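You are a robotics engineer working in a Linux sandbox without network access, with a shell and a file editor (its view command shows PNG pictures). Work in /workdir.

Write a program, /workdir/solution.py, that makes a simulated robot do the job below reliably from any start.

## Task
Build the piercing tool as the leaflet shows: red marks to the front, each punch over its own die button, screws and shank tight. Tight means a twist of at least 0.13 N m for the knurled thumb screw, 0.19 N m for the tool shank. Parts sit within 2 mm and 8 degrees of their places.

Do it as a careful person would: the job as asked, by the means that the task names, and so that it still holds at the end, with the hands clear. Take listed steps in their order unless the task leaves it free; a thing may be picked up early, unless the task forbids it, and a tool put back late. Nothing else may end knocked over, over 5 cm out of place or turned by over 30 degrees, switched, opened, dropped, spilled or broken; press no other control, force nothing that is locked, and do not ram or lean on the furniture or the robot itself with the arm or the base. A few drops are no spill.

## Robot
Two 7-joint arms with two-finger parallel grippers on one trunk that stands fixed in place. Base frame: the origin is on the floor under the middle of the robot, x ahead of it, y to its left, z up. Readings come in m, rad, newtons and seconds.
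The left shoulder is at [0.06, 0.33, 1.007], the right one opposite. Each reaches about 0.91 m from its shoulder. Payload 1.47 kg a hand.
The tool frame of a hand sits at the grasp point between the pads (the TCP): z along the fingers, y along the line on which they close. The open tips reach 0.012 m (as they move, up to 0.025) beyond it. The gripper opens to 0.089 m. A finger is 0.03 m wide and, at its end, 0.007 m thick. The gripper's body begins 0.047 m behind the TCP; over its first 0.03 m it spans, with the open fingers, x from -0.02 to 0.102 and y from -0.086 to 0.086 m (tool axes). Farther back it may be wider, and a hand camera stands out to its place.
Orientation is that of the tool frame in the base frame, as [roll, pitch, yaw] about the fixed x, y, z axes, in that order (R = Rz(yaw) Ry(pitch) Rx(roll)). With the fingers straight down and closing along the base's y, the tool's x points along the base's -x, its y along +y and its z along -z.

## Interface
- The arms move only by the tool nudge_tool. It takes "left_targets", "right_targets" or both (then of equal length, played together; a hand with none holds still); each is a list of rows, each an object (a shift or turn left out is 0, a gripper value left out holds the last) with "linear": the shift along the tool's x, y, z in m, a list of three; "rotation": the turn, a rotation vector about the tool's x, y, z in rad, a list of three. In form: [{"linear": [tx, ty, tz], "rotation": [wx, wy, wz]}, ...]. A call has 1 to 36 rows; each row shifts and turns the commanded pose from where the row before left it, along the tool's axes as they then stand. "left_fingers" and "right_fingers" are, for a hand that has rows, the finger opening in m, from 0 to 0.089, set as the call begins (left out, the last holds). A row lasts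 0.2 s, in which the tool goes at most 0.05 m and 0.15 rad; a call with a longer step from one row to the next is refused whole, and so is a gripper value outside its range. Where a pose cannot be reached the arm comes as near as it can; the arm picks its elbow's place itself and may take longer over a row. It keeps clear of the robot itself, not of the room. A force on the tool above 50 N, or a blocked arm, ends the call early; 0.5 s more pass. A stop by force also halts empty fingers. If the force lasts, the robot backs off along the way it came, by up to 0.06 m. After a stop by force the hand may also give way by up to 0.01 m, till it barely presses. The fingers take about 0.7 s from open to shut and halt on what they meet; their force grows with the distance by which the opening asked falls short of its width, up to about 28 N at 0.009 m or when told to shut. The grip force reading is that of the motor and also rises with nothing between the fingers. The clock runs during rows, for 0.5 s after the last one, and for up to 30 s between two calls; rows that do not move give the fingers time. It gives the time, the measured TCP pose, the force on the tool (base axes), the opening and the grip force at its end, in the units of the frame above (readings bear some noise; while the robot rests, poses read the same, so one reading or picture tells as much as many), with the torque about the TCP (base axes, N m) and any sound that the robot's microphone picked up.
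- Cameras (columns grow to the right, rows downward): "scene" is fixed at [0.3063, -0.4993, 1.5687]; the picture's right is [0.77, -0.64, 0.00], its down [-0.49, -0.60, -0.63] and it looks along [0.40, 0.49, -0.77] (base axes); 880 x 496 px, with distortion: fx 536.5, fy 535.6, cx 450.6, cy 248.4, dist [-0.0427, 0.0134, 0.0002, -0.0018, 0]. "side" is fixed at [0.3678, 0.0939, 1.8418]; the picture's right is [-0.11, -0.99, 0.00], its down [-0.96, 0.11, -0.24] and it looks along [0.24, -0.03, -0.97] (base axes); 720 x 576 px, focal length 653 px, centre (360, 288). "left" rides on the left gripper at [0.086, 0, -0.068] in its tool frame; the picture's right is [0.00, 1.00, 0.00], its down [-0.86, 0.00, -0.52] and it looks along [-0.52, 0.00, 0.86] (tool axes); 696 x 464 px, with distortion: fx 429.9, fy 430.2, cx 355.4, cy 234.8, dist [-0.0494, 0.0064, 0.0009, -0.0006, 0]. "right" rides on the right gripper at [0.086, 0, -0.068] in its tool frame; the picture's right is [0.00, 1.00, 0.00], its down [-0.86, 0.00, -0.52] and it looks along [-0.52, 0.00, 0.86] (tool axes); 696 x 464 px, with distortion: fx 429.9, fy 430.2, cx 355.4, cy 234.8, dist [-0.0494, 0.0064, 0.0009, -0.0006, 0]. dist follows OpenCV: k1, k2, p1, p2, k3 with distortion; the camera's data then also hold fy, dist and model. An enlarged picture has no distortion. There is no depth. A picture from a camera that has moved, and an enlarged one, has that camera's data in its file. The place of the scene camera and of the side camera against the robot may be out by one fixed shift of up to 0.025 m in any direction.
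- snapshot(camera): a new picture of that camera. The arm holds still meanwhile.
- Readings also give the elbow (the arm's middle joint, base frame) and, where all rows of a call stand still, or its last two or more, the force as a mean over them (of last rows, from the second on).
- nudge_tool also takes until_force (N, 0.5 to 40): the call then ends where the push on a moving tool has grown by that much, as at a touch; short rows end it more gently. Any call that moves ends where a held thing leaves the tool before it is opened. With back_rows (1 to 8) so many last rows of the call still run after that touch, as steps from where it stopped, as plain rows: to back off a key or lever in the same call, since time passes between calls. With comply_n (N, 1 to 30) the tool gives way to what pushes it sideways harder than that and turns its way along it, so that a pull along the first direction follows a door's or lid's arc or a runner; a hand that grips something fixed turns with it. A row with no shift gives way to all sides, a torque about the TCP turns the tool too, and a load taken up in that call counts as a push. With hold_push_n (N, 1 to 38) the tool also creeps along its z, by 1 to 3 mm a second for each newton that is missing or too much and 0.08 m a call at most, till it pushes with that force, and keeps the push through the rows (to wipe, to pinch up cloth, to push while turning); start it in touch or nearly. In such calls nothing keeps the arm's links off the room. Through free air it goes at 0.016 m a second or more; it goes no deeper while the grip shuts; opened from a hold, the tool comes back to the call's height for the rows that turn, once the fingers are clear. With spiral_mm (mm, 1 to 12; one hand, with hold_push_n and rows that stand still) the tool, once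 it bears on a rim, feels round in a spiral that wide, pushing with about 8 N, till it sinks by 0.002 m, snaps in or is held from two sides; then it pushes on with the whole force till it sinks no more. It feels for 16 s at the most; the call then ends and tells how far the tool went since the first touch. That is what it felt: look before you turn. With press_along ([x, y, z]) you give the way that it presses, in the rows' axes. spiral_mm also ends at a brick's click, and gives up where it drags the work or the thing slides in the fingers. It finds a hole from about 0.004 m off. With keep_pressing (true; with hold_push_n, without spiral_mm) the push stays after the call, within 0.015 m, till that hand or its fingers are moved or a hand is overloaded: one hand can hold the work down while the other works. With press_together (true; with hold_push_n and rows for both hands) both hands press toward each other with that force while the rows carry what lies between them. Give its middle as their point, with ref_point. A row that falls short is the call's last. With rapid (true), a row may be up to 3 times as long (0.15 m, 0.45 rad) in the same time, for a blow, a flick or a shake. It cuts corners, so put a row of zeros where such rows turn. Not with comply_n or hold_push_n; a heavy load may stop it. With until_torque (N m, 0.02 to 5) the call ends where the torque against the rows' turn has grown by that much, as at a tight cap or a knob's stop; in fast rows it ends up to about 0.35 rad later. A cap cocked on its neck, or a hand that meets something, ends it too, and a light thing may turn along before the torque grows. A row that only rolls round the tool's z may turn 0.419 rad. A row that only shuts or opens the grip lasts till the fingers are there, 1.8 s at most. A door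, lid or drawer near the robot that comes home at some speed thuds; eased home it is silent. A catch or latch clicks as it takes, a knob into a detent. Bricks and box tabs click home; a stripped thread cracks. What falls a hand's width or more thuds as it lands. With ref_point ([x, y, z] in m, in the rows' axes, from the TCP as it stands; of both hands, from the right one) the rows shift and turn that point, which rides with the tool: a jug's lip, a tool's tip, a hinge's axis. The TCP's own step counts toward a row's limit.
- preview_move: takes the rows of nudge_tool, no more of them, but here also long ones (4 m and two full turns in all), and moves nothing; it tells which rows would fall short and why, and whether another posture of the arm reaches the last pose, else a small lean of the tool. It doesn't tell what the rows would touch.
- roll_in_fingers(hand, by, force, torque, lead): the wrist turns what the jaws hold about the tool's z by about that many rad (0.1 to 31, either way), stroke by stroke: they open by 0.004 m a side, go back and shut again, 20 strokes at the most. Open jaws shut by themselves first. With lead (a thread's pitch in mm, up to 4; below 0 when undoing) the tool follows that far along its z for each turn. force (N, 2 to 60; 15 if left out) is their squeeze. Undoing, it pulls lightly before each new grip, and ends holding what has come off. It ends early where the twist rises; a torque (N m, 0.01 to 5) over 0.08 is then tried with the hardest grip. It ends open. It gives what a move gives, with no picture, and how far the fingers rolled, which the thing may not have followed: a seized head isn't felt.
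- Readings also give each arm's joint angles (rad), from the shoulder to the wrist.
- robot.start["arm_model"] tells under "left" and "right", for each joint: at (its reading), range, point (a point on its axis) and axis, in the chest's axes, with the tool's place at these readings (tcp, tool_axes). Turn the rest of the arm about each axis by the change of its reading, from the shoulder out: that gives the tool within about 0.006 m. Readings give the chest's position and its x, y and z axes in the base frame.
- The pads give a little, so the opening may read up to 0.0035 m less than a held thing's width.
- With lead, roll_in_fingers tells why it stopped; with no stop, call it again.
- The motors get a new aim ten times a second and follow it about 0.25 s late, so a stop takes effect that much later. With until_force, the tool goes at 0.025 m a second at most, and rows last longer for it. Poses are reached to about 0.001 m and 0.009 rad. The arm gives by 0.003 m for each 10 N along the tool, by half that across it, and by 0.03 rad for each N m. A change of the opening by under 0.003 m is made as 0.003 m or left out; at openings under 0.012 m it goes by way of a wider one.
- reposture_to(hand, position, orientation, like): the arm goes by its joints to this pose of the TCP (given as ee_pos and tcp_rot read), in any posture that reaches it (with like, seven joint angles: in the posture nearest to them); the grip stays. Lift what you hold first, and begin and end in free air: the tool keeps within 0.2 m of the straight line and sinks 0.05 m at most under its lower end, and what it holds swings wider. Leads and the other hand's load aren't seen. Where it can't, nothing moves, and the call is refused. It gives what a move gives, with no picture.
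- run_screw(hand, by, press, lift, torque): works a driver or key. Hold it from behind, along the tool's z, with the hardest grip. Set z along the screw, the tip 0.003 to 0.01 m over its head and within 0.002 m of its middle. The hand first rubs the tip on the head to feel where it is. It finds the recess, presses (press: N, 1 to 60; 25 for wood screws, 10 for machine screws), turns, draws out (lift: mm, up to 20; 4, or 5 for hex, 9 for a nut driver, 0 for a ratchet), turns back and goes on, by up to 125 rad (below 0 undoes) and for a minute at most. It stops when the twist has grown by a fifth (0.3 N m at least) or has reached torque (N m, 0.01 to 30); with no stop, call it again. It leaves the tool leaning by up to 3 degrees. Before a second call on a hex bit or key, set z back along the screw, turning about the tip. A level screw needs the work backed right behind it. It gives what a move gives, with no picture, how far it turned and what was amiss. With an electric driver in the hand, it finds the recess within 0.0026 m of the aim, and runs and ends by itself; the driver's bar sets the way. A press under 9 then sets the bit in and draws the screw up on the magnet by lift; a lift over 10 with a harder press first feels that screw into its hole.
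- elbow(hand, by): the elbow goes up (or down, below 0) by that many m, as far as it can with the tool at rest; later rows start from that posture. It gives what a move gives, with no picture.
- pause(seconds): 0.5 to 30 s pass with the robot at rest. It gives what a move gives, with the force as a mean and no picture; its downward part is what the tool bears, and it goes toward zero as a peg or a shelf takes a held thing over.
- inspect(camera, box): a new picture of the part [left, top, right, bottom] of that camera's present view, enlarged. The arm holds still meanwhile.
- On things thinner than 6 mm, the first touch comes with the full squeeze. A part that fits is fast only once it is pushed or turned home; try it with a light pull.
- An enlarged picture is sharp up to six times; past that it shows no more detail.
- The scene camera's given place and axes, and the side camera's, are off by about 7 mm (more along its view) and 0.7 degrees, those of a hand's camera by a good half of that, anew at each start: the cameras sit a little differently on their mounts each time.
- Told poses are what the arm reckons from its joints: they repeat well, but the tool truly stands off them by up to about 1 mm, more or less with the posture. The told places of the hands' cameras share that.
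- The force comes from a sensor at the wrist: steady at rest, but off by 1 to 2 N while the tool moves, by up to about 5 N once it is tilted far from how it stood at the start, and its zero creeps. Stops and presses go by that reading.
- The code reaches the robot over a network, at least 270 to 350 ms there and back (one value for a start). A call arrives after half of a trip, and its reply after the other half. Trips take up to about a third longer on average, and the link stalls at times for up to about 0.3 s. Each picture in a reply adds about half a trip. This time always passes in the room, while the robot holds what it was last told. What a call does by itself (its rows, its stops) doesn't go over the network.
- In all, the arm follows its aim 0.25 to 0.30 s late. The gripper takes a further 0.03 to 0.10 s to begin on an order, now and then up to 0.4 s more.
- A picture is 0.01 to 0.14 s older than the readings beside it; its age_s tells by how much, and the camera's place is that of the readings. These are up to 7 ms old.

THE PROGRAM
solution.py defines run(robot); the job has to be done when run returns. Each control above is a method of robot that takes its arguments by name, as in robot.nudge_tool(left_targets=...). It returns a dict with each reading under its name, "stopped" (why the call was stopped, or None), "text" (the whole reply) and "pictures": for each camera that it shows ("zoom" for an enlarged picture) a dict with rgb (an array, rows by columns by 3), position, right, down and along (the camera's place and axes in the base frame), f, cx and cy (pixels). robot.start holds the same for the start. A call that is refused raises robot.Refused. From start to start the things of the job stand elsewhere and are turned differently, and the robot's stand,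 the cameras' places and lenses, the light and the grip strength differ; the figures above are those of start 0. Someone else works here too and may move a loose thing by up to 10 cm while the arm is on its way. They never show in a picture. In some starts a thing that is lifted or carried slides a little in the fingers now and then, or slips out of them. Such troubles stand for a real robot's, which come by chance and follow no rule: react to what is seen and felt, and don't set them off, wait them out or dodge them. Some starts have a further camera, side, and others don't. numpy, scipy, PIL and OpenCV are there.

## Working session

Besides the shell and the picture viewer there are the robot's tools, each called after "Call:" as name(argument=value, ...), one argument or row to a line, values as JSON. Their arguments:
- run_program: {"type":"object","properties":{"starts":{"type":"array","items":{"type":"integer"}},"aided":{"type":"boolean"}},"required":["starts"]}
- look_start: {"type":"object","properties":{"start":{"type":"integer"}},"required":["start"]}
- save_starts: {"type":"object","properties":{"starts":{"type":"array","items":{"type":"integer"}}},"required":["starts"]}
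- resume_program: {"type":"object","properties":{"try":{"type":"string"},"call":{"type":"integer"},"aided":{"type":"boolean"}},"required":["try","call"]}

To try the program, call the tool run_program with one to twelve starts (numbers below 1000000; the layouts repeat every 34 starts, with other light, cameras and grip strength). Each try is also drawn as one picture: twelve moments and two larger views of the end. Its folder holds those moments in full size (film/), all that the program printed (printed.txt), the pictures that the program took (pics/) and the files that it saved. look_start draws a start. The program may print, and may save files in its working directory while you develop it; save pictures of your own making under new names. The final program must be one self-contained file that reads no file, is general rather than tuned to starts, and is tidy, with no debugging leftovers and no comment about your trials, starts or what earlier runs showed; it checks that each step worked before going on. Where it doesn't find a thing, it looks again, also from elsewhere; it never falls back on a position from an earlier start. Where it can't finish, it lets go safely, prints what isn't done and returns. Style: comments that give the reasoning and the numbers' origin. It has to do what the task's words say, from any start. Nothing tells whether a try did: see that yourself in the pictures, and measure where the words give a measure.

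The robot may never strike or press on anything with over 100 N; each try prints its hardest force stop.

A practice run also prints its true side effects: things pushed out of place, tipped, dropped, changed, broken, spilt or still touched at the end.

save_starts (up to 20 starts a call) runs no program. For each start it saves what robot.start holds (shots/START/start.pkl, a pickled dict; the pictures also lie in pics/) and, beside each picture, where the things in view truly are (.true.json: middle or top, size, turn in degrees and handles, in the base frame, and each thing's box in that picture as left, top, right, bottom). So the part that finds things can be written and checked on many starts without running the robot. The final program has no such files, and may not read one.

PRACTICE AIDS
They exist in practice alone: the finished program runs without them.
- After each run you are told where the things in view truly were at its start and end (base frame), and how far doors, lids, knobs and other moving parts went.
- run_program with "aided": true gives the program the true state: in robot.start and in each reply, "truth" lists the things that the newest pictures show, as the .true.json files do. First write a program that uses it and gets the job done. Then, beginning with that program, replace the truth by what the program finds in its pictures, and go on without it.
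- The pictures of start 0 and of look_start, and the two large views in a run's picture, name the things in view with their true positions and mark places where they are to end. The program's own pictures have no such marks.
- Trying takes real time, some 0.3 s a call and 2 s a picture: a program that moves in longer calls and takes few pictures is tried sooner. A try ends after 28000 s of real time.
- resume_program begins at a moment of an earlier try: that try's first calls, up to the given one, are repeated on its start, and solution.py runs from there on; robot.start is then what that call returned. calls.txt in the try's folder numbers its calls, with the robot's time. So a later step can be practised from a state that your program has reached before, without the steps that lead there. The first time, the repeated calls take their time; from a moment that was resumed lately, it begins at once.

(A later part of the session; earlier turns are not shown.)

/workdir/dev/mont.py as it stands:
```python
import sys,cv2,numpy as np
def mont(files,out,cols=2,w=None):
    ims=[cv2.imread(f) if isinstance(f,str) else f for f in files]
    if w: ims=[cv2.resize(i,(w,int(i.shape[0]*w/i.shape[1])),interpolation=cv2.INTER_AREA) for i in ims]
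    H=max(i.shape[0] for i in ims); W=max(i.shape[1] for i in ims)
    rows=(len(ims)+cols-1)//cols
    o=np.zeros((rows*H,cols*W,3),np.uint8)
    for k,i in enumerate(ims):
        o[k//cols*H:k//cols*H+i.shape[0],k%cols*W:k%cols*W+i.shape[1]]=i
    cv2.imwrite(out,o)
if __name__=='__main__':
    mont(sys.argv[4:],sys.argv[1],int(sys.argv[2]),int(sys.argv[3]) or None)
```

```bash
cd /workdir; for r in runs/028* runs/029*; do echo $r; wc -l $r/log.txt; grep -E "TROUBLE|Traceback|Error|no route|END" $r/log.txt | head -20; done
```

```text
runs/028_start1
166 runs/028_start1/log.txt
78 TROUBLE packing plate the left hand did not get where it should (stopped in row 12 (left hand): the arm was blocked (forearm on something outside); the commanded pose is now the measured one)
91 no route [-0.89  0.71  1.34  1.84  2.04 -0.91 -2.26] [607.9 318.2 848.7] yaw -82.45 tilt 160.01
160 TROUBLE round die button it is not seen in its seat
177 TROUBLE round die button no hand can get at it
187 no route [-0.06  1.18  1.54  0.95  1.63 -1.31 -2.59] [682.8 138.8 853.6] yaw -66.58 tilt 128.00
193 no route [ 1.    1.09 -0.43  1.06  2.48 -0.83 -1.47] [685.3  82.5 885.7] yaw -21.58 tilt 155.00
197 TROUBLE round die button no hand can get at it
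211 no route [ 0.56  1.07  0.45  1.14  1.65 -1.17 -1.18] [686.3  82.  885.7] yaw -21.59 tilt 155.00
215 TROUBLE round die button no hand can get at it
229 no route [ 0.57  1.08  0.45  1.13  1.66 -1.16 -1.18] [686.2  81.9 885.7] yaw -21.60 tilt 155.00
233 TROUBLE round die button no hand can get at it
247 no route [ 0.56  1.09  0.46  1.13  1.65 -1.17 -1.18] [686.4  81.8 885.7] yaw -21.61 tilt 155.00
249 TROUBLE round die button the left hand has no way to get there
260 no route [-0.01  1.04  1.24  0.89  1.92 -1.18 -2.65] [682.8 138.7 855. ] yaw -66.59 tilt 128.00
266 no route [ 1.01  1.09 -0.46  1.05  2.51 -0.83 -1.5 ] [685.3  82.5 885.7] yaw -21.59 tilt 155.00
270 TROUBLE round die button no hand can get at it
284 no route [ 0.55  1.08  0.47  1.15  1.63 -1.17 -1.17] [686.2  82.  885.7] yaw -21.60 tilt 155.00
288 TROUBLE round die button no hand can get at it
289 END
runs/028_start3
736 runs/028_start3/log.txt
82 TROUBLE packing plate it slipped out of the fingers
90 TROUBLE packing plate the left hand did not get where it should (stopped in row 10 (left hand): the arm was blocked (forearm on something outside); the commanded pose is now the measured one)
98 no route [ 0.9  -0.36 -1.34  2.59  1.06  0.58 -2.15] [489.8 264.1 886.2] yaw 45.44 tilt 128.00
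167 TROUBLE die plate it has moved in the fingers
227 TROUBLE round die button it is not seen in its seat
246 TROUBLE round die button no hand can get at it
256 no route [-0.06  1.11  1.43  0.95  1.75 -1.26 -2.59] [679.2 142.1 854.4] yaw -66.46 tilt 128.00
258 TROUBLE round die button the left hand has no way to get there
268 no route [-0.04  1.07  1.34  0.94  1.83 -1.22 -2.61] [679.2 141.9 854.4] yaw -66.47 tilt 128.00
276 no route [ 0.29  1.15  0.48  0.51  2.63 -1.1  -2.98] [ 420.  380. 1040.] yaw 0.00 tilt 165.00
302 TROUBLE square die button it is not seen in its seat
314 no route [ 0.68  1.1   0.32  1.02  1.79 -1.12 -1.26] [682.   59.2 891. ] yaw -23.24 tilt 155.00
318 TROUBLE square die button no hand can get at it
330 no route [ 0.68  1.1   0.31  1.03  1.79 -1.11 -1.26] [682.3  59.1 891. ] yaw -23.23 tilt 155.00
375 TROUBLE triangular die button it is not seen in its seat
391 TROUBLE triangular die button no hand can get at it
407 TROUBLE triangular die button no hand can get at it
419 no route [ 0.56  0.66 -0.42  1.66  1.48  0.96 -2.01] [640.  -39.3 859.2] yaw 17.23 tilt 128.00
720 TROUBLE left thumb screw it does not get tight
734 no route [ 0.57  1.22  0.56  0.86  1.6  -1.23 -1.34] [699.7  69.3 891.2] yaw -21.89 tilt 155.00
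runs/029*wc: 'runs/029*/log.txt': No such file or directory
grep: runs/029*/log.txt: No such file or directory
```

```bash
cd /workdir; ls -la --time-style=full-iso runs/028_start1/log.txt runs/028_start3/log.txt runs/028_start1/film.png; cat runs/028_start1/log.txt | cut -c1-200 | head -95
```

```text
-rw-r--r-- 1 agent agent 1426558 1970-01-01 00:00:00.000000000 +0000 runs/028_start1/film.png
-rw-r--r-- 1 agent agent   10184 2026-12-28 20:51:31.643171549 +0000 runs/028_start1/log.txt
-rw-r--r-- 1 agent agent   50451 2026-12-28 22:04:01.167330521 +0000 runs/028_start3/log.txt
33 base [711.1  29.7 761.2] yaw -90.12 tilt 0.00
33 tray [ 687.7 -253.   763.1] yaw -94.39 tilt 0.00
33 rack [733.4 354.4 737.8] yaw -82.13 tilt 0.00
33 stand [593.1 109.  739.3] yaw -79.19 tilt 0.00
33 leaflet [872.5  30.5 743.2] yaw -89.50 tilt 0.00
33 packing plate [606.7 337.9 756. ] yaw -82.27 tilt 0.22
33 die plate [716.2 180.8 743.5] yaw -15.14 tilt 10.07
33 stripper plate [693.2 391.6 756.2] yaw 71.93 tilt 0.82
33 punch holder [863.3 428.2 751. ] yaw -89.54 tilt 7.63
33 backing plate [593.  108.9 756.7] yaw -78.95 tilt 1.29
33 left [-0.3  -0.31  3.18] [ 0.08 -0.   -0.06]
33 right [-4.48 -2.1  -0.77] [0.18 0.2  0.  ]
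33 left dowel pin  0.2 r az110 l20 at [ 0  0 30] w8 d0.0 spare 157 68 tw -3 14 to [692  61 749] y-0
35 seen [-0.15  0.27 -0.02] [0. 0. 0.] 0.77
38 seen [-0.07  0.42 -0.07] [0.   0.01 0.01] 0.78
39 down [ 0.65 -0.29 -0.61] [-0.11  0.02 -0.08] [0.1 0.5 0.2] None
40 shut [ 0.3  0.4 -0.1] 0.008
43 held [ 0.21 -0.5   0.  ] [-0.29 -0.11  0.  ] 0.63
43 guide [ 0.04  0.04 -0.33] [0.   0.   0.02] 0.84
51 held [-0.13  0.29 -0.03] [ 0.34  0.16 -0.02] 0.67
51 guide [-0.13  0.26 -0.77] [ 0.   -0.   -0.05] 0.81
51 miss [ 0.55  0.41 15.03] [ 0.28 -0.11  0.04]
54 went to [-0.28  0.01 -0.05] [-0.14  0.04  0.03] [-0.9 -0.5  2.6] None
57 placed [-0.18 -0.04 -0.89] [-0.01 -0.    0.01] 0.77 [np.float64(0.72), np.float64(0.5), np.float64(0.48)]
57 right dowel pin  1.4 l az40 l45 at [ 3  2 36] w8 d0.0 spare 36 118 tw 24 41 to [730 -19 749] y-0
60 seen [0.48 0.72 0.06] [-0.  0. -0.] 0.67
63 seen [0.11 0.12 0.04] [-0. -0.  0.] 0.82
64 down [ 0.08 -0.02 -0.05] [ 0.04 -0.22  0.03] [-0.2  0.1  0.6] None
65 shut [0.2 0.1 1. ] 0.008
68 held [-0.13 -0.2  -0.01] [-0.03  0.03 -0.01] 0.87
68 guide [ 0.39  0.79 -0.  ] [ 0.   -0.    0.06] 0.89
73 held [0.01 0.02 0.03] [ 0.02 -0.02  0.  ] 0.84
73 guide [0.24 0.72 0.05] [ 0.   -0.    0.07] 0.97
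73 miss [ 0.38 -0.1  14.28] [-0.03  0.18  0.06]
74 went to [ 0.19 -0.26  0.42] [0.07 0.1  0.03] [0.  0.1 2.9] None
77 placed [ 0.27  0.77 -0.04] [-0.11  0.04  0.  ] 0.7 [np.float64(0.69), np.float64(0.27), np.float64(0.26)]
77 packing plate  6.7 l az0 l20 at [28  0  6] w56 d3.5 spare 183 32 tw 90 71 to [711  30 761] y-0
78 TROUBLE packing plate the left hand did not get where it should (stopped in row 12 (left hand): the arm was blocked (forearm on something outside); the commanded pose is now the measured one)
82 wide [0.61 0.34]
83 suspect 0.83 0.88 [606.4 338.  756.6] yaw -82.17 tilt 0.56
84 suspect 0.54 0.53 [716.3 182.7 751.9] yaw -15.11 tilt 9.94
85 suspect 0.31 0.35 [711.2 191.5 768.7] yaw -15.94 tilt 2.03
91 sure 0.79 [605.4 338.2 757.1] yaw -82.19 tilt 0.72
91 sure 0.79 [605.4 338.2 757.1] yaw -82.19 tilt 0.72
91 sure 0.79 [605.4 338.2 757.1] yaw -82.19 tilt 0.72
91 packing plate  6.7 l az0 l20 at [28  0  6] w56 d3.5 spare 187 32 tw 90 71 to [711  30 761] y-0
91 no route [-0.89  0.71  1.34  1.84  2.04 -0.91 -2.26] [607.9 318.2 848.7] yaw -82.45 tilt 160.01
95 seen [ 0.42  0.44 -0.03] [-0.3   0.28 -0.02] 0.91
98 seen [ 0.06 -0.1  -0.49] [ 0.15  0.19 -0.05] 0.91
99 down [-0.82 -0.02  0.15] [-0.11  0.05 -0.11] [-0.1  0.   0.2] None
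100 shut [0.6 0.  0.2] 0.0559
103 held [-0.79  0.02 -0.11] [-0.01 -0.03 -0.19] 0.73
103 guide [ 0.66  0.04 -0.01] [0.   0.   0.02] 0.87
108 held [0.17 0.07 0.05] [-0.02 -0.45  0.03] 0.75
108 guide [ 0.54  0.2  -0.1 ] [ 0.   -0.   -0.02] 0.86
108 miss [ 0.25 -0.46 38.38] [ 0.2  -0.51  0.39]
110 went to [0.2  0.31 3.49] [-0.15  0.08 -0.08] [-0.4  0.  -2.6] None
113 placed [ 0.71  0.57 -0.48] [0.03 0.06 0.09] 0.86 [np.float64(0.82), np.float64(0.82), np.float64(0.18), np.float64(0.18), np.float64(0.18)]
113 die plate  6.2 l az0 l10 at [-18   0   7] w56 d0.7 spare 113 32 tw 7 70 to [711  30 767] y-0
115 seen [-0.48 -0.45  0.63] [-0.59 -0.12  0.08] 0.96
118 seen [ 0.04  0.29 -0.08] [ 0.39 -0.14 -0.01] 0.95
119 down [-0.33 -0.1  -0.1 ] [-0.1   0.22  0.25] [0.1 0.  0.3] None
120 shut [0.7 0.  0.2] 0.0559
123 held [ 0.1  -0.01 -0.17] [ 0.05  0.33 -0.16] 0.65
123 guide [0. 0. 0.] [0. 0. 0.] 0.0
132 held [ 0.07  0.02 -0.08] [0.04 0.1  0.02] 0.76
132 guide [ 0.04  0.16 -0.37] [0.   0.   0.01] 0.93
132 miss [ 0.56 -0.   32.64] [-0.1   0.12 -0.11]
137 went to [0.46 0.   1.28] [ 0.11 -0.04  0.21] [ 0.1 -0.4 -5.2] None
140 placed [ 0.91  0.3  -0.32] [ 0.03 -0.01 -0.04] 0.88 [np.float64(0.78), np.float64(0.78), np.float64(0.25), np.float64(0.21), np.float64(0.17)]
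140 round die button  4.3 r az130 l45 at [-5  6 17] w17 d8.3 spare 321 114 tw -40 -16 to [711  73 767] y-0
143 seen [-0.29  0.11 -0.11] [-0.    0.   -0.01] 0.92
146 seen [-0.07  0.12 -0.03] [-0.   -0.    0.01] 0.87
147 down [-0.26  0.25 -0.77] [0.01 0.25 0.03] [ 1.  -0.2 -1. ] None
148 shut [ 0.7 -0.2 -0.6] 0.0179
151 held [-0.01 -0.03 -0.15] [-0.07 -0.05 -0.01] 0.75
151 guide [ 0.22  0.09 -0.09] [-0.   -0.    0.03] 0.65
156 held [-0.01 -0.   -0.06] [-0.02 -0.01 -0.01] 0.72
156 guide [ 0.26  0.09 -0.15] [-0.   -0.    0.03] 0.8
156 miss [-0.02  0.08 16.  ] [0.06 0.14 0.01]
157 went to [ 0.31 -0.27  8.15] [ 0.04  0.1  -0.04] [ 0.9  0.3 -1.2] None
160 placed [0.02 0.22 7.83] [-0.01  0.   -0.05] 0.8 [np.float64(0.48), np.float64(0.61), np.float64(0.69), np.float64(0.62)]
160 TROUBLE round die button it is not seen in its seat
165 wide [0.71 0.07]
166 suspect 0.79 0.78 [712.   49.  779.9] yaw -90.70 tilt 2.59
167 suspect 0.69 0.68 [718.1 -12.4 786.4] yaw 175.41 tilt 89.32
168 suspect 0.68 0.72 [718.4   9.4 786.4] yaw 1.59 tilt 90.02
169 suspect 0.67 0.9 [712.4  71.4 772.1] yaw -81.34 tilt 0.09
170 suspect 0.48 0.55 [754.2  -1.9 767.8] yaw 0.19 tilt 94.02
171 suspect 0.45 0.48 [729.5 113.6 767.3] yaw 89.89 tilt 89.12
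177 sure 0.78 [711.5  72.  770.7] yaw -79.69 tilt 0.50
177 sure 0.78 [711.5  72.  770.7] yaw -79.69 tilt 0.50
177 sure 0.78 [711.5  72.  770.7] yaw -79.69 tilt 0.50
177 TROUBLE round die button no hand can get at it
181 wide [0.71 0.07]
```

View /workdir/runs/028_start3/film.png

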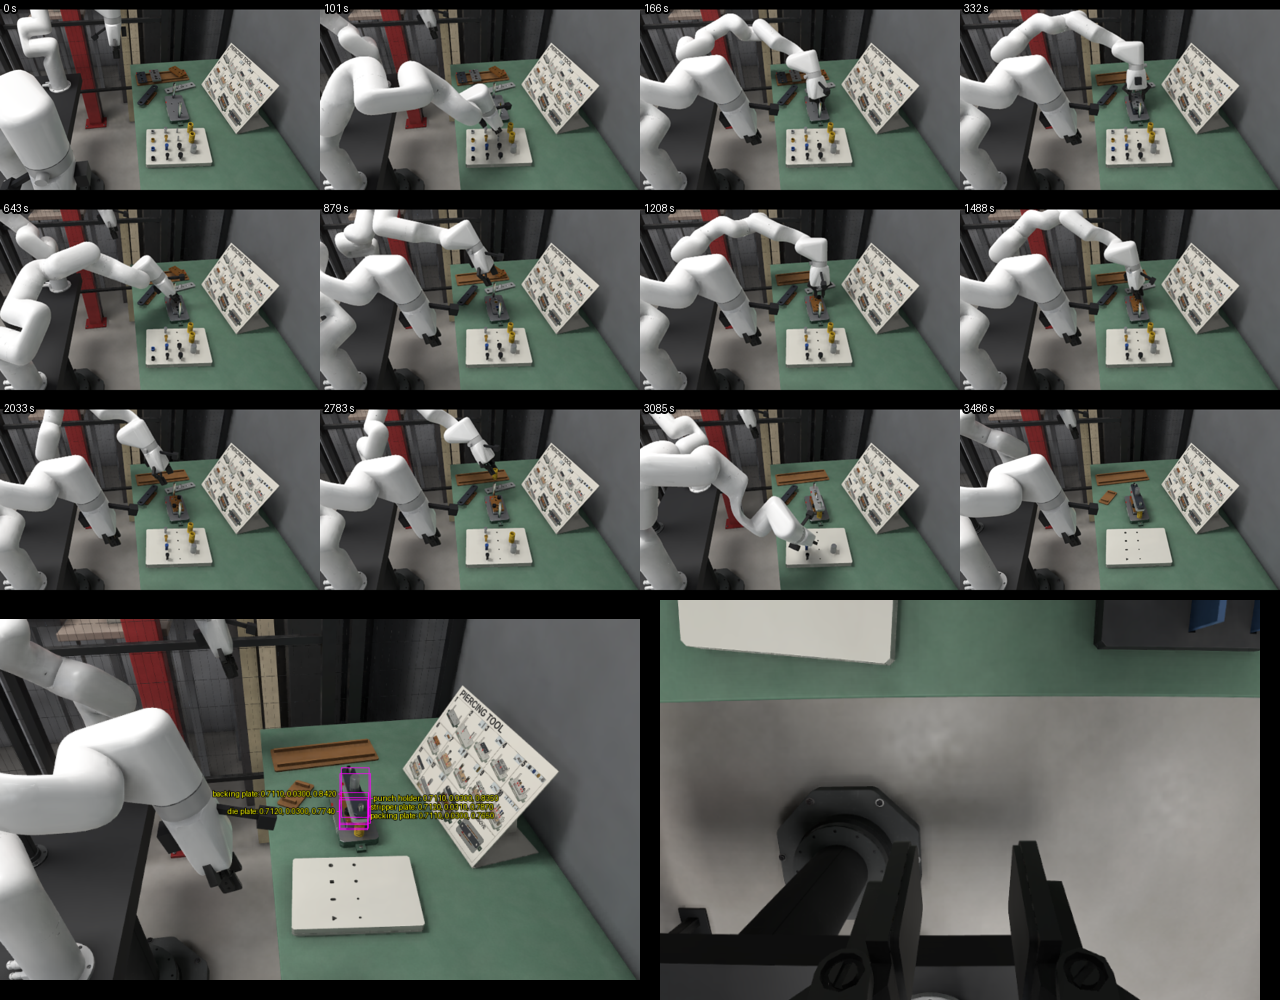

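```bash
cd /workdir && sed -n '/^[0-9]* packing plate  /,/^[0-9]* stripper plate  /p' runs/028_start3/log.txt | tail -n +2 | awk '!(/ sure /&&p==$0){print} {p=$0}' | grep -vE " (seen|shut|suspect|wide|guide) " | sed 's/np.float64//g' | cut -c1-170 | awk 'NR>0' | head -130
```

```text
79 down [ 0.14  0.98 -0.31] [-0.19  0.3   0.15] [0.  0.1 0.3] None
82 TROUBLE packing plate it slipped out of the fingers
90 TROUBLE packing plate the left hand did not get where it should (stopped in row 10 (left hand): the arm was blocked (forearm on something outside); the commanded pose 
98 no route [ 0.9  -0.36 -1.34  2.59  1.06  0.58 -2.15] [489.8 264.1 886.2] yaw 45.44 tilt 128.00
104 sure 0.87 [553.3 333.9 756.8] yaw -86.66 tilt 0.23
104 packing plate  5.3 l az180 l-20 at [5 0 1] w56 d5.3 spare 229 40 tw -83 -107 to [711  30 761] y0
110 down [-0.5  -0.33 -0.14] [-0.02  0.08  0.04] [-0.3  0.2  0.1] None
114 held [ 0.03 -0.11 -0.28] [ 0.07 -0.01 -0.01] 0.75
119 held [-0.06  0.01 -0.05] [-0.    0.01 -0.01] 0.72
119 miss [ 0.89 -0.15 37.65] [0.06 0.38 0.08]
121 went to [-0.07  0.65 34.84] [ 0.   -0.23  0.1 ] [-0.3  0.1 -1.1] stopped in row 9 (le
125 held [-0.07 -0.02  0.15] [-0.04  0.43  0.01] 0.71
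125 miss [-0.75  0.08 38.45] [-0.09  0.33  0.11]
131 went to [-0.15 -0.09  5.37] [-0.17 -0.17  0.07] [-0.3  0.1 -2.5] None
134 placed [0.39 0.32 0.  ] [0.02 0.04 0.16] 0.92 [(0.88), (0.8), (0.06), (0.07), (0.07)]
134 die plate  4.9 l az180 l-20 at [1 0 4] w56 d2.9 spare 146 41 tw -84 -107 to [711  30 767] y0
140 down [-0.27  0.56 -0.05] [ 0.23 -0.02  0.08] [-0.1  0.2  0.4] None
144 held [ 0.34 -0.12 -0.18] [ 0.07 -0.06  0.15] 0.73
151 held [-0.15  0.08 -0.19] [-0.01  0.43  0.11] 0.66
151 miss [ 0.39 -0.18 32.08] [0.   0.42 0.38]
157 went to [ 2.11  0.31 25.07] [ 0.26 -0.02 -0.03] [ 0.3 -2.4 -1.9] stopped in row 9 (le
167 held [-0.16  0.08  0.02] [0.02 5.1  0.03] 0.73
167 TROUBLE die plate it has moved in the fingers
168 die plate  10.8 l az180 l-25 at [1 0 5] w56 d0.0 spare 38 197 tw -108 -66 to [546 320 757] y-15
170 held [ 0.25 -0.1   0.39] [-0.07 -0.9  -0.35] 0.77
172 set down [-0.49  0.42 -0.02] [ 0.08  0.01 -0.02] [-0.2  0.5 -2.7] stopped in row 20 (l
174 die plate  4.6 l az180 l-20 at [1 0 4] w56 d2.9 spare 208 41 tw -68 -107 to [711  30 767] y0
180 down [-0.19 -0.09  0.06] [-0.07 -0.   -0.22] [-0.3  0.2  0.3] None
184 held [ 0.03 -0.15  0.06] [-0.18 -0.04  0.3 ] 0.77
189 held [-0.04  0.02 -0.11] [-0.01  0.44  0.15] 0.64
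189 miss [ 0.73 -0.21 31.83] [-0.18  0.44  0.03]
193 went to [ 2.41  0.01 25.06] [ 0.01 -0.22 -0.07] [ 0.3 -2.2 -3.8] stopped in row 9 (le
202 held [-0.87  0.17  0.42] [0.02 3.01 0.02] 0.7
202 miss [-0.94 -0.1  31.66] [-0.08  3.35 -0.  ]
206 went to [0.42 0.56 3.36] [-0.19  0.03 -0.01] [-1.   0.2 -3.8] None
209 placed [0.21 0.61 0.78] [-0.04  0.05 -0.43] 0.65 [(0.39), (0.16), (0.12), (0.07), (0.07)]
209 round die button  4.1 r az130 l40 at [-5  6 16] w17 d8.3 spare 322 103 tw -25 -14 to [711  73 767] y0
216 down [-0.21 -0.47 -0.14] [0.05 0.06 0.01] [0.4 0.8 0.2] None
220 held [-0.2   0.03 -0.32] [ 0.07  0.09 -0.  ] 0.74
223 held [-0.2   0.15  0.02] [0.24 0.21 0.01] 0.73
223 miss [ 0.08  0.29 16.59] [0.52 0.19 0.02]
224 went to [0.45 0.29 8.05] [0.44 0.24 0.06] [ 0.7  0.7 -0.2] None
227 placed [-0.21  0.27 -0.31] [-0.01 -0.01 -0.  ] 0.0 [(0.84), (0.42), (0.5), (0.54)]
246 sure 0.86 [712.3  73.1 768.4] yaw -75.93 tilt 0.10
246 TROUBLE round die button no hand can get at it
256 no route [-0.06  1.11  1.43  0.95  1.75 -1.26 -2.59] [679.2 142.1 854.4] yaw -66.46 tilt 128.00
258 TROUBLE round die button the left hand has no way to get there
268 no route [-0.04  1.07  1.34  0.94  1.83 -1.22 -2.61] [679.2 141.9 854.4] yaw -66.47 tilt 128.00
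276 sure 0.87 [712.6  73.3 768.2] yaw -83.61 tilt 0.82
276 square die button  4.0 r az90 l35 at [ 0  9 15] w17 d8.3 spare 324 84 tw 36 43 to [711  50 767] y0
276 no route [ 0.29  1.15  0.48  0.51  2.63 -1.1  -2.98] [ 420.  380. 1040.] yaw 0.00 tilt 165.00
285 down [-0.11  0.31 -0.9 ] [-0.11 -0.14 -0.06] [ 1.2  0.8 -0.1] None
289 held [-0.02 -0.23 -0.1 ] [-0.04 -0.01  0.02] 0.74
295 held [-0.07  0.07  0.04] [-0.04  0.01 -0.01] 0.71
295 miss [ 0.13 -0.54 16.12] [-0.13  0.12 -0.05]
299 went to [-0.28  0.27  8.39] [ 0.3  -0.43 -0.06] [ 1.5  0.8 -0.1] None
302 placed [-0.52  0.27 -0.23] [-0.01 -0.02  0.01] 0.0 [(0.79), (0.45), (0.36), (0.38)]
314 no route [ 0.68  1.1   0.32  1.02  1.79 -1.12 -1.26] [682.   59.2 891. ] yaw -23.24 tilt 155.00
318 sure 0.79 [712.2  49.9 770. ] yaw -91.13 tilt 0.92
318 TROUBLE square die button no hand can get at it
330 no route [ 0.68  1.1   0.31  1.03  1.79 -1.11 -1.26] [682.3  59.1 891. ] yaw -23.23 tilt 155.00
334 sure 0.81 [712.2  49.8 769.9] yaw -91.26 tilt 1.10
334 oblong die button  1.8 l az50 l30 at [ 6  7 14] w17 d8.3 spare 88 112 tw -4 19 to [711  10 767] y0
340 down [0.09 0.16 0.44] [0.02 0.09 0.33] [-0.2 -0.5  0.4] None
344 held [-0.16 -0.2  -0.76] [-0.62  0.53 -0.01] 0.74
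349 held [0.17 0.13 0.23] [ 0.29 -0.26  0.01] 0.67
349 miss [ 0.43  0.   16.45] [ 0.43 -0.32  0.06]
350 went to [0.66 0.02 7.89] [ 0.42 -0.3   0.06] [-0.1 -0.6  0.6] None
353 placed [-0.29  0.17 -0.03] [-0.01 -0.01 -0.05] 0.75 [(0.54), (0.56), (0.38), (0.29)]
353 triangular die button  4.2 l az50 l40 at [ 5  6 16] w17 d8.6 spare 81 130 tw -9 21 to [711 -13 767] y0
359 down [ 0.33 -0.21  0.11] [-0.04 -0.04 -0.22] [-0.3 -0.6  0.4] None
363 held [ 0.03  0.11 -0.3 ] [-0.2   0.17  0.  ] 0.8
369 held [0.09 0.03 0.31] [ 0.35 -0.28 -0.01] 0.75
369 miss [ 0.5   0.23 16.22] [ 0.25  0.04 -0.29]
372 went to [ 0.22 -0.15  8.2 ] [-0.22  0.06 -0.31] [-0.3 -0.4  0.1] None
375 placed [ 0.03  0.49 -0.22] [-0.02  0.   -0.  ] 0.0 [(0.58), (0.44), (0.47), (0.4)]
391 sure 0.76 [711.8 -12.6 770.1] yaw -96.26 tilt 0.69
391 TROUBLE triangular die button no hand can get at it
407 sure 0.74 [711.9 -12.6 770.1] yaw -95.84 tilt 0.41
407 TROUBLE triangular die button no hand can get at it
419 no route [ 0.56  0.66 -0.42  1.66  1.48  0.96 -2.01] [640.  -39.3 859.2] yaw 17.23 tilt 128.00
425 sure 0.79 [711.8 -13.3 769.6] yaw -94.43 tilt 0.79
425 stripper plate  9.8 l az180 l25 at [-8  0 10] w56 d0.0 spare 44 272 tw 74 -73 to [556 330 757] y-30
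```

```bash
cd /workdir && sed -n '/^425 stripper plate  /,$p' runs/028_start3/log.txt | awk '!(/ sure /&&p==$0){print} {p=$0}' | grep -vE " (seen|shut|suspect|wide|guide|held|down|miss) " | sed 's/np.float64//g' | cut -c1-150 | awk '/ stroke /{n++; if(n<=34||n>170){print}; next} / placed /{if(n>34&&n<=170) next} {print}' | sed 's/stopped in row//' | head -150
```

```text
425 stripper plate  9.8 l az180 l25 at [-8  0 10] w56 d0.0 spare 44 272 tw 74 -73 to [556 330 757] y-30
439 stripper plate  2.2 l az180 l-20 at [-2  0  6] w56 d0.3 spare 174 41 tw -54 -108 to [711  30 780] y0
454 went to [ 0.17  0.43 -0.35] [-0.    0.41 -0.03] [-0.2 -0.4 -1.4] None
457 placed [ 0.48  1.34 -0.24] [0.04 0.05 0.01] 0.83 [(0.79), (0.28), (0.07), (0.08)]
457 left thumb screw  0.3 r az120 l25 at [-1  2 43] w20 d0.0 spare 211 54 tw -21 0 to [730  61 761] y0
474 went to [-0.54  0.64  1.23] [0.42 0.41 0.07] [-0.5 -0.9  4.5] None
477 placed [-0.25  0.15 -0.73] [-0.04 -0.04  0.  ] 0.81 [(0.58), (0.46), (0.32), (0.38), (0.31)]
477 strokes 12.472133851659652 left 70.0 14.999999999999995 [-1.09 -2.98 71.02]
487 stroke 0 turned 70 twist 0.011 [-0.6 -2.5  0.1] [730.36  61.   761.34] None
491 stroke 1 turned 70 twist 0.007 [ 0.9 -2.9  0.1] [730.32  60.82 761.34] None
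495 stroke 2 turned 70 twist -0.009 [-0.2  0.2  0. ] [730.38  60.62 761.34] None
497 placed [-0.09  0.38 -0.58] [-0.05 -0.02 -0.02] 0.77 [(0.53)]
501 stroke 3 turned 70 twist 0.009 [ 0.2 -2.2 -0.1] [730.37  60.63 760.76] None
505 stroke 4 turned 70 twist 0.000 [-0.1  0.3  0. ] [730.38  60.48 760.76] None
509 stroke 5 turned 70 twist -0.000 [ 0.   0.2 -0.1] [730.37  60.5  760.76] None
511 placed [-0.13  0.28 -0.7 ] [-0.03 -0.02 -0.03] 0.78 [(0.59)]
515 stroke 6 turned 70 twist -0.010 [0.1 0.1 0.3] [730.37  60.51 760.05] None
519 stroke 7 turned 70 twist 0.010 [ 0.   0.4 -0.1] [730.38  60.52 760.05] None
523 stroke 8 turned 70 twist 0.001 [-0.2  0.2  0.1] [730.38  60.55 760.05] None
525 placed [-0.12  0.26 -0.59] [-0.03 -0.02 -0.01] 0.79 [(0.56)]
529 stroke 9 turned 70 twist 0.011 [ 3.6 -3.2 -0.1] [730.37  60.56 759.47] None
533 stroke 10 turned 70 twist -0.011 [ 0.3 -0.4  0.2] [730.62  60.34 759.47] None
537 stroke 11 turned 70 twist -0.011 [0.3 0.  0.1] [730.64  60.31 759.47] None
539 placed [-0.25  0.26 -0.12] [-0.03 -0.03 -0.02] 0.77 [(0.54)]
543 stroke 12 turned 70 twist 0.010 [ 0.7 -2.3  0.4] [730.66  60.31 759.35] None
547 stroke 13 turned 70 twist -0.020 [0. 0. 0.] [730.71  60.15 759.35] None
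551 stroke 14 turned 70 twist -0.010 [0.  0.2 0. ] [730.71  60.15 759.35] None
553 placed [-0.2   0.18 -0.46] [-0.02 -0.03 -0.02] 0.81 [(0.52)]
557 stroke 15 turned 70 twist -0.003 [ 1.2 -0.2  0.1] [730.71  60.16 758.9 ] None
561 stroke 16 turned 70 twist -0.023 [ 0.9  0.  -1.8] [730.79  60.15 758.9 ] None
565 stroke 17 turned 70 twist -0.030 [-0.1  0.   0. ] [730.86  60.15 758.9 ] None
567 placed [-0.51  0.17 -0.4 ] [-0.03 -0.07 -0.02] 0.79 [(0.51)]
571 stroke 18 turned 70 twist -0.009 [-0.2  0.1  0.2] [730.85  60.15 758.49] None
575 stroke 19 turned 70 twist -0.001 [ 0.3 -0.2 -1.8] [730.83  60.16 758.49] None
579 stroke 20 turned 70 twist -0.008 [-0.1 -2.4  0.4] [730.86  60.14 758.49] None
581 placed [-0.41  0.15 -0.46] [-0.01 -0.06  0.02] 0.79 [(0.58)]
585 stroke 21 turned 70 twist 0.014 [-3.6  3.1  0.1] [730.85  59.97 758.03] None
589 stroke 22 turned 70 twist -0.020 [ 0.   0.4 -0.1] [730.6   60.19 758.03] None
593 stroke 23 turned 70 twist -0.030 [ 0.   1.3 -0.2] [730.6   60.22 758.03] None
595 placed [-0.32  0.09  0.29] [-0.03 -0.03 -0.02] 0.79 [(0.56)]
599 stroke 24 turned 70 twist 0.001 [-0.6  0.7  2.2] [730.6   60.31 758.32] None
603 stroke 25 turned 70 twist 0.063 [-0.9  0.8 -0.2] [730.55  60.36 758.32] None
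607 stroke 26 turned 70 twist 0.112 [-1.  -0.1  0. ] [730.49  60.41 758.32] None
609 placed [-0.3   0.26 -0.5 ] [-0.06 -0.04  0.01] 0.8 [(0.56)]
613 stroke 27 turned 15 twist 0.091 [-0.5  0.1  0. ] [730.42  60.41 757.82] None
615 placed [-0.23  0.19 -0.1 ] [-0.05 -0.03 -0.02] 0.81 [(0.56)]
619 stroke 28 turned 15 twist 0.091 [-0.1 -0.2  0.2] [730.39  60.41 757.72] None
621 placed [-0.2   0.23  0.16] [-0.05 -0.03  0.01] 0.8 [(0.55)]
625 stroke 29 turned 15 twist -0.029 [ 0.1 -0.4  0.1] [730.38  60.4  757.88] None
627 placed [-0.25  0.19 -0.23] [-0.05 -0.03  0.  ] 0.8 [(0.53)]
631 stroke 30 turned 70 twist 0.139 [ 0.4  0.  -0.1] [730.39  60.37 757.65] None
633 placed [-0.29  0.34 -0.1 ] [-0.06 -0.05  0.02] 0.81 [(0.53)]
637 stroke 31 turned 15 twist 0.055 [0.1 2.  0.1] [730.41  60.37 757.55] None
641 stroke 32 turned 70 twist 0.132 [-0.7  0.3  2.3] [730.42  60.51 757.55] None
643 placed [-0.07  0.32 -0.2 ] [-0.05 -0.02 -0.03] 0.79 [(0.54)]
647 stroke 33 turned 15 twist 0.072 [-0.7 -0.3  0. ] [730.37  60.53 757.35] None
720 TROUBLE left thumb screw it does not get tight
734 no route [ 0.57  1.22  0.56  0.86  1.6  -1.23 -1.34] [699.7  69.3 891.2] yaw -21.89 tilt 155.00
738 sure 0.83 [730.   60.5 755.5] yaw -87.79 tilt 0.80
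738 strokes 12.472133851659652 left 70.0 14.999999999999995 [-1.09 -2.98 71.02]
784 right thumb screw  0.1 r az100 l15 at [ 0  0 41] w20 d0.0 spare 188 76 tw -1 19 to [692  -1 761] y0
799 went to [ 0.75 -0.44 -0.02] [-0.04  0.05  0.07] [ 0.6 -0.1  3.8] None
802 strokes 7.016167875707243 left 119.99999999999999 29.999999999999996 [ 2.2  -6.05 69.14]
945 TROUBLE right thumb screw it does not get tight
957 no route [ 0.8   1.11  0.23  0.97  1.87 -1.09 -1.31] [662.9  10.4 888.1] yaw -27.64 tilt 155.00
961 sure 0.81 [692.3  -0.8 755.4] yaw -89.13 tilt 0.23
961 strokes 7.016167875707243 left 119.99999999999999 29.999999999999996 [ 2.2  -6.05 69.14]
1107 TROUBLE right thumb screw it does not get tight
1119 no route [ 0.77  1.11  0.28  0.98  1.83 -1.1  -1.3 ] [662.8  10.5 888.1] yaw -27.64 tilt 155.00
1123 sure 0.81 [691.5  -0.7 755.8] yaw -89.60 tilt 1.03
1123 strokes 7.016167875707243 left 119.99999999999999 29.999999999999996 [ 2.2  -6.05 69.14]
1275 TROUBLE right thumb screw it does not get tight
1286 no route [ 0.68  1.15  0.5   0.97  1.65 -1.2  -1.28] [662.8  10.3 888.2] yaw -27.65 tilt 155.00
1290 sure 0.8 [691.2  -1.2 755.7] yaw -90.62 tilt 1.19
1290 strokes 7.016167875707243 left 119.99999999999999 29.999999999999996 [ 2.2  -6.05 69.14]
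1306 left die spring  1.4 l az60 l40 at [ 0  0 34] w26 d0.0 spare 44 181 tw 1 35 to [711 108 761] y-10
1329 went to [ 0.1  -0.18  0.01] [ 0.13 -0.08  0.1 ] [-2.2  1.5  3.8] None
1332 right die spring  0.8 r az140 l20 at [ 0  0 29] w26 d0.5 spare 114 94 tw -40 -31 to [711 -48 761] y0
1350 went to [ 0.35 -0.64 -0.98] [ 0.12  0.01 -0.  ] [3.2 0.5 1.1] None
1353 punch holder  0.2 l az20 l15 at [ 0  0 18] w10 d0.0 spare 53 50 tw -49 49 to [711  30 817] y0
1368 went to [ 0.41  0.16 -0.07] [-0.05 -0.45  0.1 ] [-1.3  1.2  1.8] None
1371 round punch  1.7 l az60 l20 at [ 3  5 48] w16 d2.3 spare 70 61 tw -5 64 to [711  73 785] y-50
1389 went to [0.22 0.29 1.75] [ 0.02 -0.25 -0.15] [-0.4  1.  -0.2] None
1392 square punch  3.1 l az0 l45 at [ 7  0 51] w16 d5.8 spare 49 67 tw 74 83 to [711  50 785] y0
1406 went to [-0.17 -0.44  5.96] [0.09 0.14 0.  ] [-0.4  0.5  0.1] None
1409 oblong punch  3.5 r az150 l35 at [-6  3 49] w16 d16.8 spare 254 103 tw -62 -44 to [711  10 785] y0
1410 TROUBLE oblong punch the left hand did not get where it should ( 8 (left hand): the arm was blocked; the commanded pose is now the 
1422 no route [ 0.27  0.24  0.24  2.3  -1.5   0.84  2.34] [ 572.1 -299.8  851.1] yaw 53.91 tilt 128.00
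1428 sure 0.73 [ 614.1 -242.   745.2] yaw -96.23 tilt 0.90
1428 oblong punch  3.5 r az150 l35 at [-6  3 49] w16 d16.8 spare 255 103 tw -63 -44 to [711  10 785] y0
1437 TROUBLE oblong punch it slipped out of the fingers
1450 no route [ 0.6   0.23 -0.11  2.3  -1.45  0.78  2.33] [ 572.  -299.7  851.1] yaw 53.92 tilt 128.00
1456 sure 0.8 [ 614.  -242.4  745.7] yaw -97.05 tilt 0.41
1456 oblong punch  3.5 r az150 l35 at [-6  3 49] w16 d16.8 spare 257 103 tw -62 -44 to [711  10 785] y0
1477 went to [-0.63  0.54 16.79] [0.14 0.14 0.08] [3.5 0.8 1.4] None
1480 triangular punch  2.0 r az170 l25 at [-7  1 49] w16 d2.6 spare 201 54 tw -80 -61 to [711 -13 785] y0
1495 went to [0.14 0.05 2.59] [0.11 0.15 0.05] [3.6 0.5 1.8] None
1498 backing plate  0.9 r az180 l35 at [-7  0  5] w36 d0.0 spare 148 38 tw -19 -73 to [711  30 837] y0
1515 went to [-0.49 -0.16 -1.12] [-0.01  0.14  0.14] [3.  0.9 0.4] None
1518 tool shank  0.2 r az120 l15 at [ 0  0 16] w25 d0.0 spare 120 40 tw -21 -1 to [711  30 851] y0
1532 went to [-0.25  0.12 -0.44] [ 0.19 -0.13  0.19] [2.5 0.6 3.3] None
1535 strokes 5.699607173743567 left 130.0 25.0 [ 6.76 -8.06 40.9 ]
1651 END
```

```bash
cd /workdir && grep -E "^(7[5-9]|8[0-2]) " runs/028_start1/trace.txt | cut -c1-330; echo; grep -E "^(7[3-9]|8[0-9]|90) " runs/028_start3/trace.txt | cut -c1-330; echo; grep -E "^(140[5-9]|141[0-2]|143[4-8]) " runs/028_start3/trace.txt | cut -c1-330; grep -E "^7[0-9] " runs/028_start3/log.txt | cut -c1-200
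```

```text
75 172.7 nudge l 1 {'left_fingers': 0.013000000000000001} [721.7  -8.9 800.6] [-0.11  1.02  0.63  1.59 -0.49  0.01 -0.3 ] F [-0.1  0.3  0.7] T [ 0.01  0.08 -0.02] gap 0.0129 
76 175.5 nudge l 9 {} [721.5  -8.6 876.4] [-0.18  0.88  0.73  1.63 -0.45  0.13 -0.29] F [ 0.  -0.1  0.4] T [ 0.03  0.07 -0.01] gap 0.0129 
78 179.6 nudge l 15 {'left_fingers': 0.089} [633.7 243.9 863.3] [-0.96  0.82  1.16  1.89 -0.45  0.76 -1.02] F [-0.2 -0.1  0.3] T [0.04 0.01 0.  ] gap 0.0888 the left forearm leant on something, up to 37 N | stops so far: 1 | stopped in row 12 (left hand): the arm was blocked (forearm on something outside); the commanded pose is 
79 180.7 nudge l 1 {'left_fingers': 0.089} [633.7 244.2 863.3] [-0.96  0.82  1.16  1.89 -0.45  0.76 -1.02] F [-0.1 -0.2  0.4] T [0.06 0.02 0.  ] gap 0.0888 the left forearm leant on something, up to 8 N | stops so far: 1
80 182.6 nudge l 5 {} [634.  244.9 893. ] [-0.99  0.78  1.21  1.87 -0.41  0.82 -1.02] F [-0.2 -0.2  0.1] T [ 0.04  0.01 -0.01] gap 0.0888 the left forearm leant on something, up to 15 N | stops so far: 1
81 187.3 nudge l 18 {'left_fingers': 0.089} [568.1 337.5 969. ] [-0.77 -0.22  0.77  2.43  0.38  0.35 -0.28] F [ 0.5 -0.1  0.1] T [ 0.    0.07 -0.01] gap 0.0888 stops so far: 1

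74 177.3 nudge l 30 {'left_fingers': 0.089} [551.2 337.6 861. ] [-0.46  0.24  0.34  2.1   0.34  0.87  1.27] F [-0.1  0.1  0.2] T [-0.01 -0.02  0.03] gap 0.0888 
76 179.4 nudge l 1 {'left_fingers': 0.064} [551.3 337.3 861. ] [-0.46  0.24  0.34  2.1   0.34  0.87  1.27] F [0.  0.  0.2] T [ 0.   -0.01  0.02] gap 0.064 
77 181.5 nudge l 6 {} [551.5 335.7 799.4] [-0.49  0.37  0.38  2.14  0.33  0.7   1.24] F [0.1 0.1 0.2] T [-0.01  0.01  0.02] gap 0.064 
79 184.2 nudge l 3 {'until_force': 8} [552.4 336.3 778.5] [-0.48  0.42  0.37  2.14  0.33  0.65  1.23] F [0.  0.1 0.3] T [-0.01 -0.01  0.03] gap 0.064 
80 186.0 nudge l 1 {'left_fingers': 0.0} [552.1 336.2 778.5] [-0.48  0.42  0.37  2.14  0.33  0.66  1.23] F [-0.9  0.2  0.5] T [ 0.09 -0.07  0.07] gap 0.056 
81 188.1 nudge l 2 {'until_force': 25} [552.  336.2 804. ] [-0.48  0.36  0.37  2.13  0.33  0.72  1.24] F [-0.2  0.  -2.5] T [ 0.   -0.03  0.03] gap 0.056 
82 190.4 nudge l 21 {} [569.9 303.2 873.1] [-0.43  0.27  0.38  2.04  0.32  0.88  1.36] F [-0.1  0.2 -0.1] T [-0.05 -0.03  0.03] gap 0.0 stopped in row 7 (left hand): the held thing left the tool; the commanded pose is now the measured one
83 191.5 nudge l 1 {'left_fingers': 0.0} [569.9 303.2 873. ] [-0.43  0.27  0.38  2.04  0.32  0.88  1.36] F [-0.1  0.3  0.1] T [-0.05 -0.02  0.03] gap 0.0 
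84 192.8 nudge l 1 {'left_fingers': 0.013000000000000001} [569.9 303.2 873. ] [-0.43  0.27  0.38  2.04  0.32  0.88  1.36] F [-0.2  0.3  0.1] T [-0.05 -0.02  0.03] gap 0.0128 
85 194.7 nudge l 5 {} [569.1 303.4 902.8] [-0.43  0.22  0.38  2.01  0.33  0.95  1.37] F [ 0.1  0.2 -0.1] T [-0.03  0.    0.01] gap 0.0128 
86 199.3 nudge l 18 {'left_fingers': 0.089} [527.3 299.4 971.9] [-0.12 -0.31  0.19  2.56  0.12  0.34 -0.08] F [-0.1 -0.2 -0.2] T [ 0.   -0.04  0.03] gap 0.0888 
90 212.4 nudge l 10 {'left_fingers': 0.089} [484.4 389.4 888.8] [ 0.9  -0.44 -1.28  2.62  0.98  0.45 -2.03] F [ 0.  -0.1  0.2] T [-0.01  0.    0.06] gap 0.0888 the left forearm leant on something, up to 22 N | stops so far: 1 | stopped in row 10 (left hand): the arm was blocked (forearm on something outside); the commanded pose 

1406 2975.3 nudge l 17 {'until_force': 12} [710.7  60.6 859.1] [-0.5   1.33  1.27  1.29 -0.53  0.93 -1.17] F [-0.4  0.5  0.1] T [-0.03 -0.06  0.1 ] gap 0.016 hardest press of base, trunk or arm so far: 45 N | stops so far: 6
1407 2976.5 nudge l 1 {'left_fingers': 0.021} [710.7  60.6 859.3] [-0.5   1.33  1.27  1.29 -0.53  0.93 -1.17] F [-0.3  0.5  0.5] T [-0.03 -0.04  0.08] gap 0.0208 hardest press of base, trunk or arm so far: 45 N | stops so far: 6
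1408 2978.5 nudge l 5 {} [710.5  61.3 878.4] [-0.51  1.32  1.31  1.29 -0.55  0.96 -1.15] F [-0.5  0.9  0.3] T [-0.09 -0.06  0.09] gap 0.0208 hardest press of base, trunk or arm so far: 45 N | stops so far: 6
1410 2982.8 nudge l 17 {} [616.5 155.7 933.7] [-1.06  0.75  1.37  2.08 -0.46  0.51 -0.63] F [-0.6  0.6  0.1] T [-0.09 -0.09  0.07] gap 0.0208 the left forearm leant on something, up to 75 N | hardest press of base, trunk or arm so far: 45 N | stops so far: 7 | stopped in row 8 (left hand): the arm was blocked; the commanded pose
1411 2984.2 nudge l 1 {'left_fingers': 0.0258} [616.4 155.3 933.6] [-1.06  0.75  1.37  2.08 -0.46  0.51 -0.63] F [-0.4  0.6  0.3] T [-0.08 -0.06  0.04] gap 0.0256 hardest press of base, trunk or arm so far: 45 N | stops so far: 7
1412 2986.1 nudge l 5 {} [616.6 155.8 963.9] [-1.1   0.73  1.45  2.05 -0.43  0.57 -0.63] F [-0.4  0.4  0. ] T [-0.09 -0.06  0.05] gap 0.0256 hardest press of base, trunk or arm so far: 45 N | stops so far: 7
1434 3032.7 nudge r 3 {'until_force': 8} [ 609.9 -248.7  813.6] [ 0.61  0.45 -0.61  2.12  1.41  0.71 -2.  ] F [3.3 1.1 1.6] T [-0.26  0.48  0.21] gap 0.0236 hardest press of base, trunk or arm so far: 45 N | stops so far: 7
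1435 3034.1 nudge r 1 {'right_fingers': 0.0} [ 609.8 -248.8  813.7] [ 0.61  0.45 -0.61  2.12  1.41  0.71 -2.  ] F [3.2 1.2 1.7] T [-0.24  0.5   0.21] gap 0.0156 hardest press of base, trunk or arm so far: 45 N | stops so far: 7
1436 3036.1 nudge r 2 {'until_force': 25} [ 609.1 -249.6  838.6] [ 0.63  0.39 -0.64  2.13  1.32  0.71 -1.93] F [3.5 1.2 1.9] T [-0.31  0.54  0.21] gap 0.0156 hardest press of base, trunk or arm so far: 45 N | stops so far: 7
1437 3037.8 nudge r 17 {} [ 610.  -248.9  910.9] [ 0.68  0.22 -0.7   2.13  1.07  0.72 -1.7 ] F [3.3 0.8 2. ] T [-0.24  0.49  0.22] gap 0.0 hardest press of base, trunk or arm so far: 45 N | stops so far: 7 | stopped in row 5 (right hand): the held thing left the tool; the commanded pose is now the measured one
1438 3038.9 nudge r 1 {'right_fingers': 0.0} [ 609.8 -248.9  910.6] [ 0.68  0.22 -0.69  2.13  1.07  0.72 -1.7 ] F [3.4 1.  1.7] T [-0.25  0.49  0.22] gap 0.0 hardest press of base, trunk or arm so far: 45 N | stops so far: 7
70 went to [ 0.22  0.24 -0.03] [ 0.36 -0.35  0.16] [-0.7  0.2  3.2] None
73 placed [-0.64  0.41 -0.46] [-0.05 -0.1  -0.  ] 0.75 [np.float64(0.71), np.float64(0.59), np.float64(0.47)]
73 packing plate  5.3 l az180 l-20 at [5 0 1] w56 d5.3 spare 231 40 tw -84 -107 to [711  30 761] y0
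75 seen [1.27 0.05 1.77] [ 0.06 -0.58  0.36] 0.89
78 seen [-0.02  0.24  0.26] [-0.25 -0.03  0.08] 0.9
79 down [ 0.14  0.98 -0.31] [-0.19  0.3   0.15] [0.  0.1 0.3] None
```

```bash
cd /workdir && python3 dev/mont.py v/t.png 3 1500 runs/028_start1/n0146_seen.jpg runs/028_start1/n0151_held.jpg runs/028_start1/n0156_held.jpg runs/028_start1/n0160_placed.jpg runs/028_start3/n0223_held.jpg runs/028_start3/n0227_placed.jpg; ls runs/028_start1/film | head -20
```

```text
00_0s.png
01_25s.png
02_58s.png
03_108s.png
04_138s.png
05_171s.png
06_231s.png
07_288s.png
08_363s.png
09_448s.png
10_592s.png
11_697s.png
```

View /workdir/v/t.png

```text
read_image /workdir/v/t.png failed: ret.returncode=1, ret.stderr=b'convert: the picture is 4500x1982 pixels; each side may be at most 4096\n'
```

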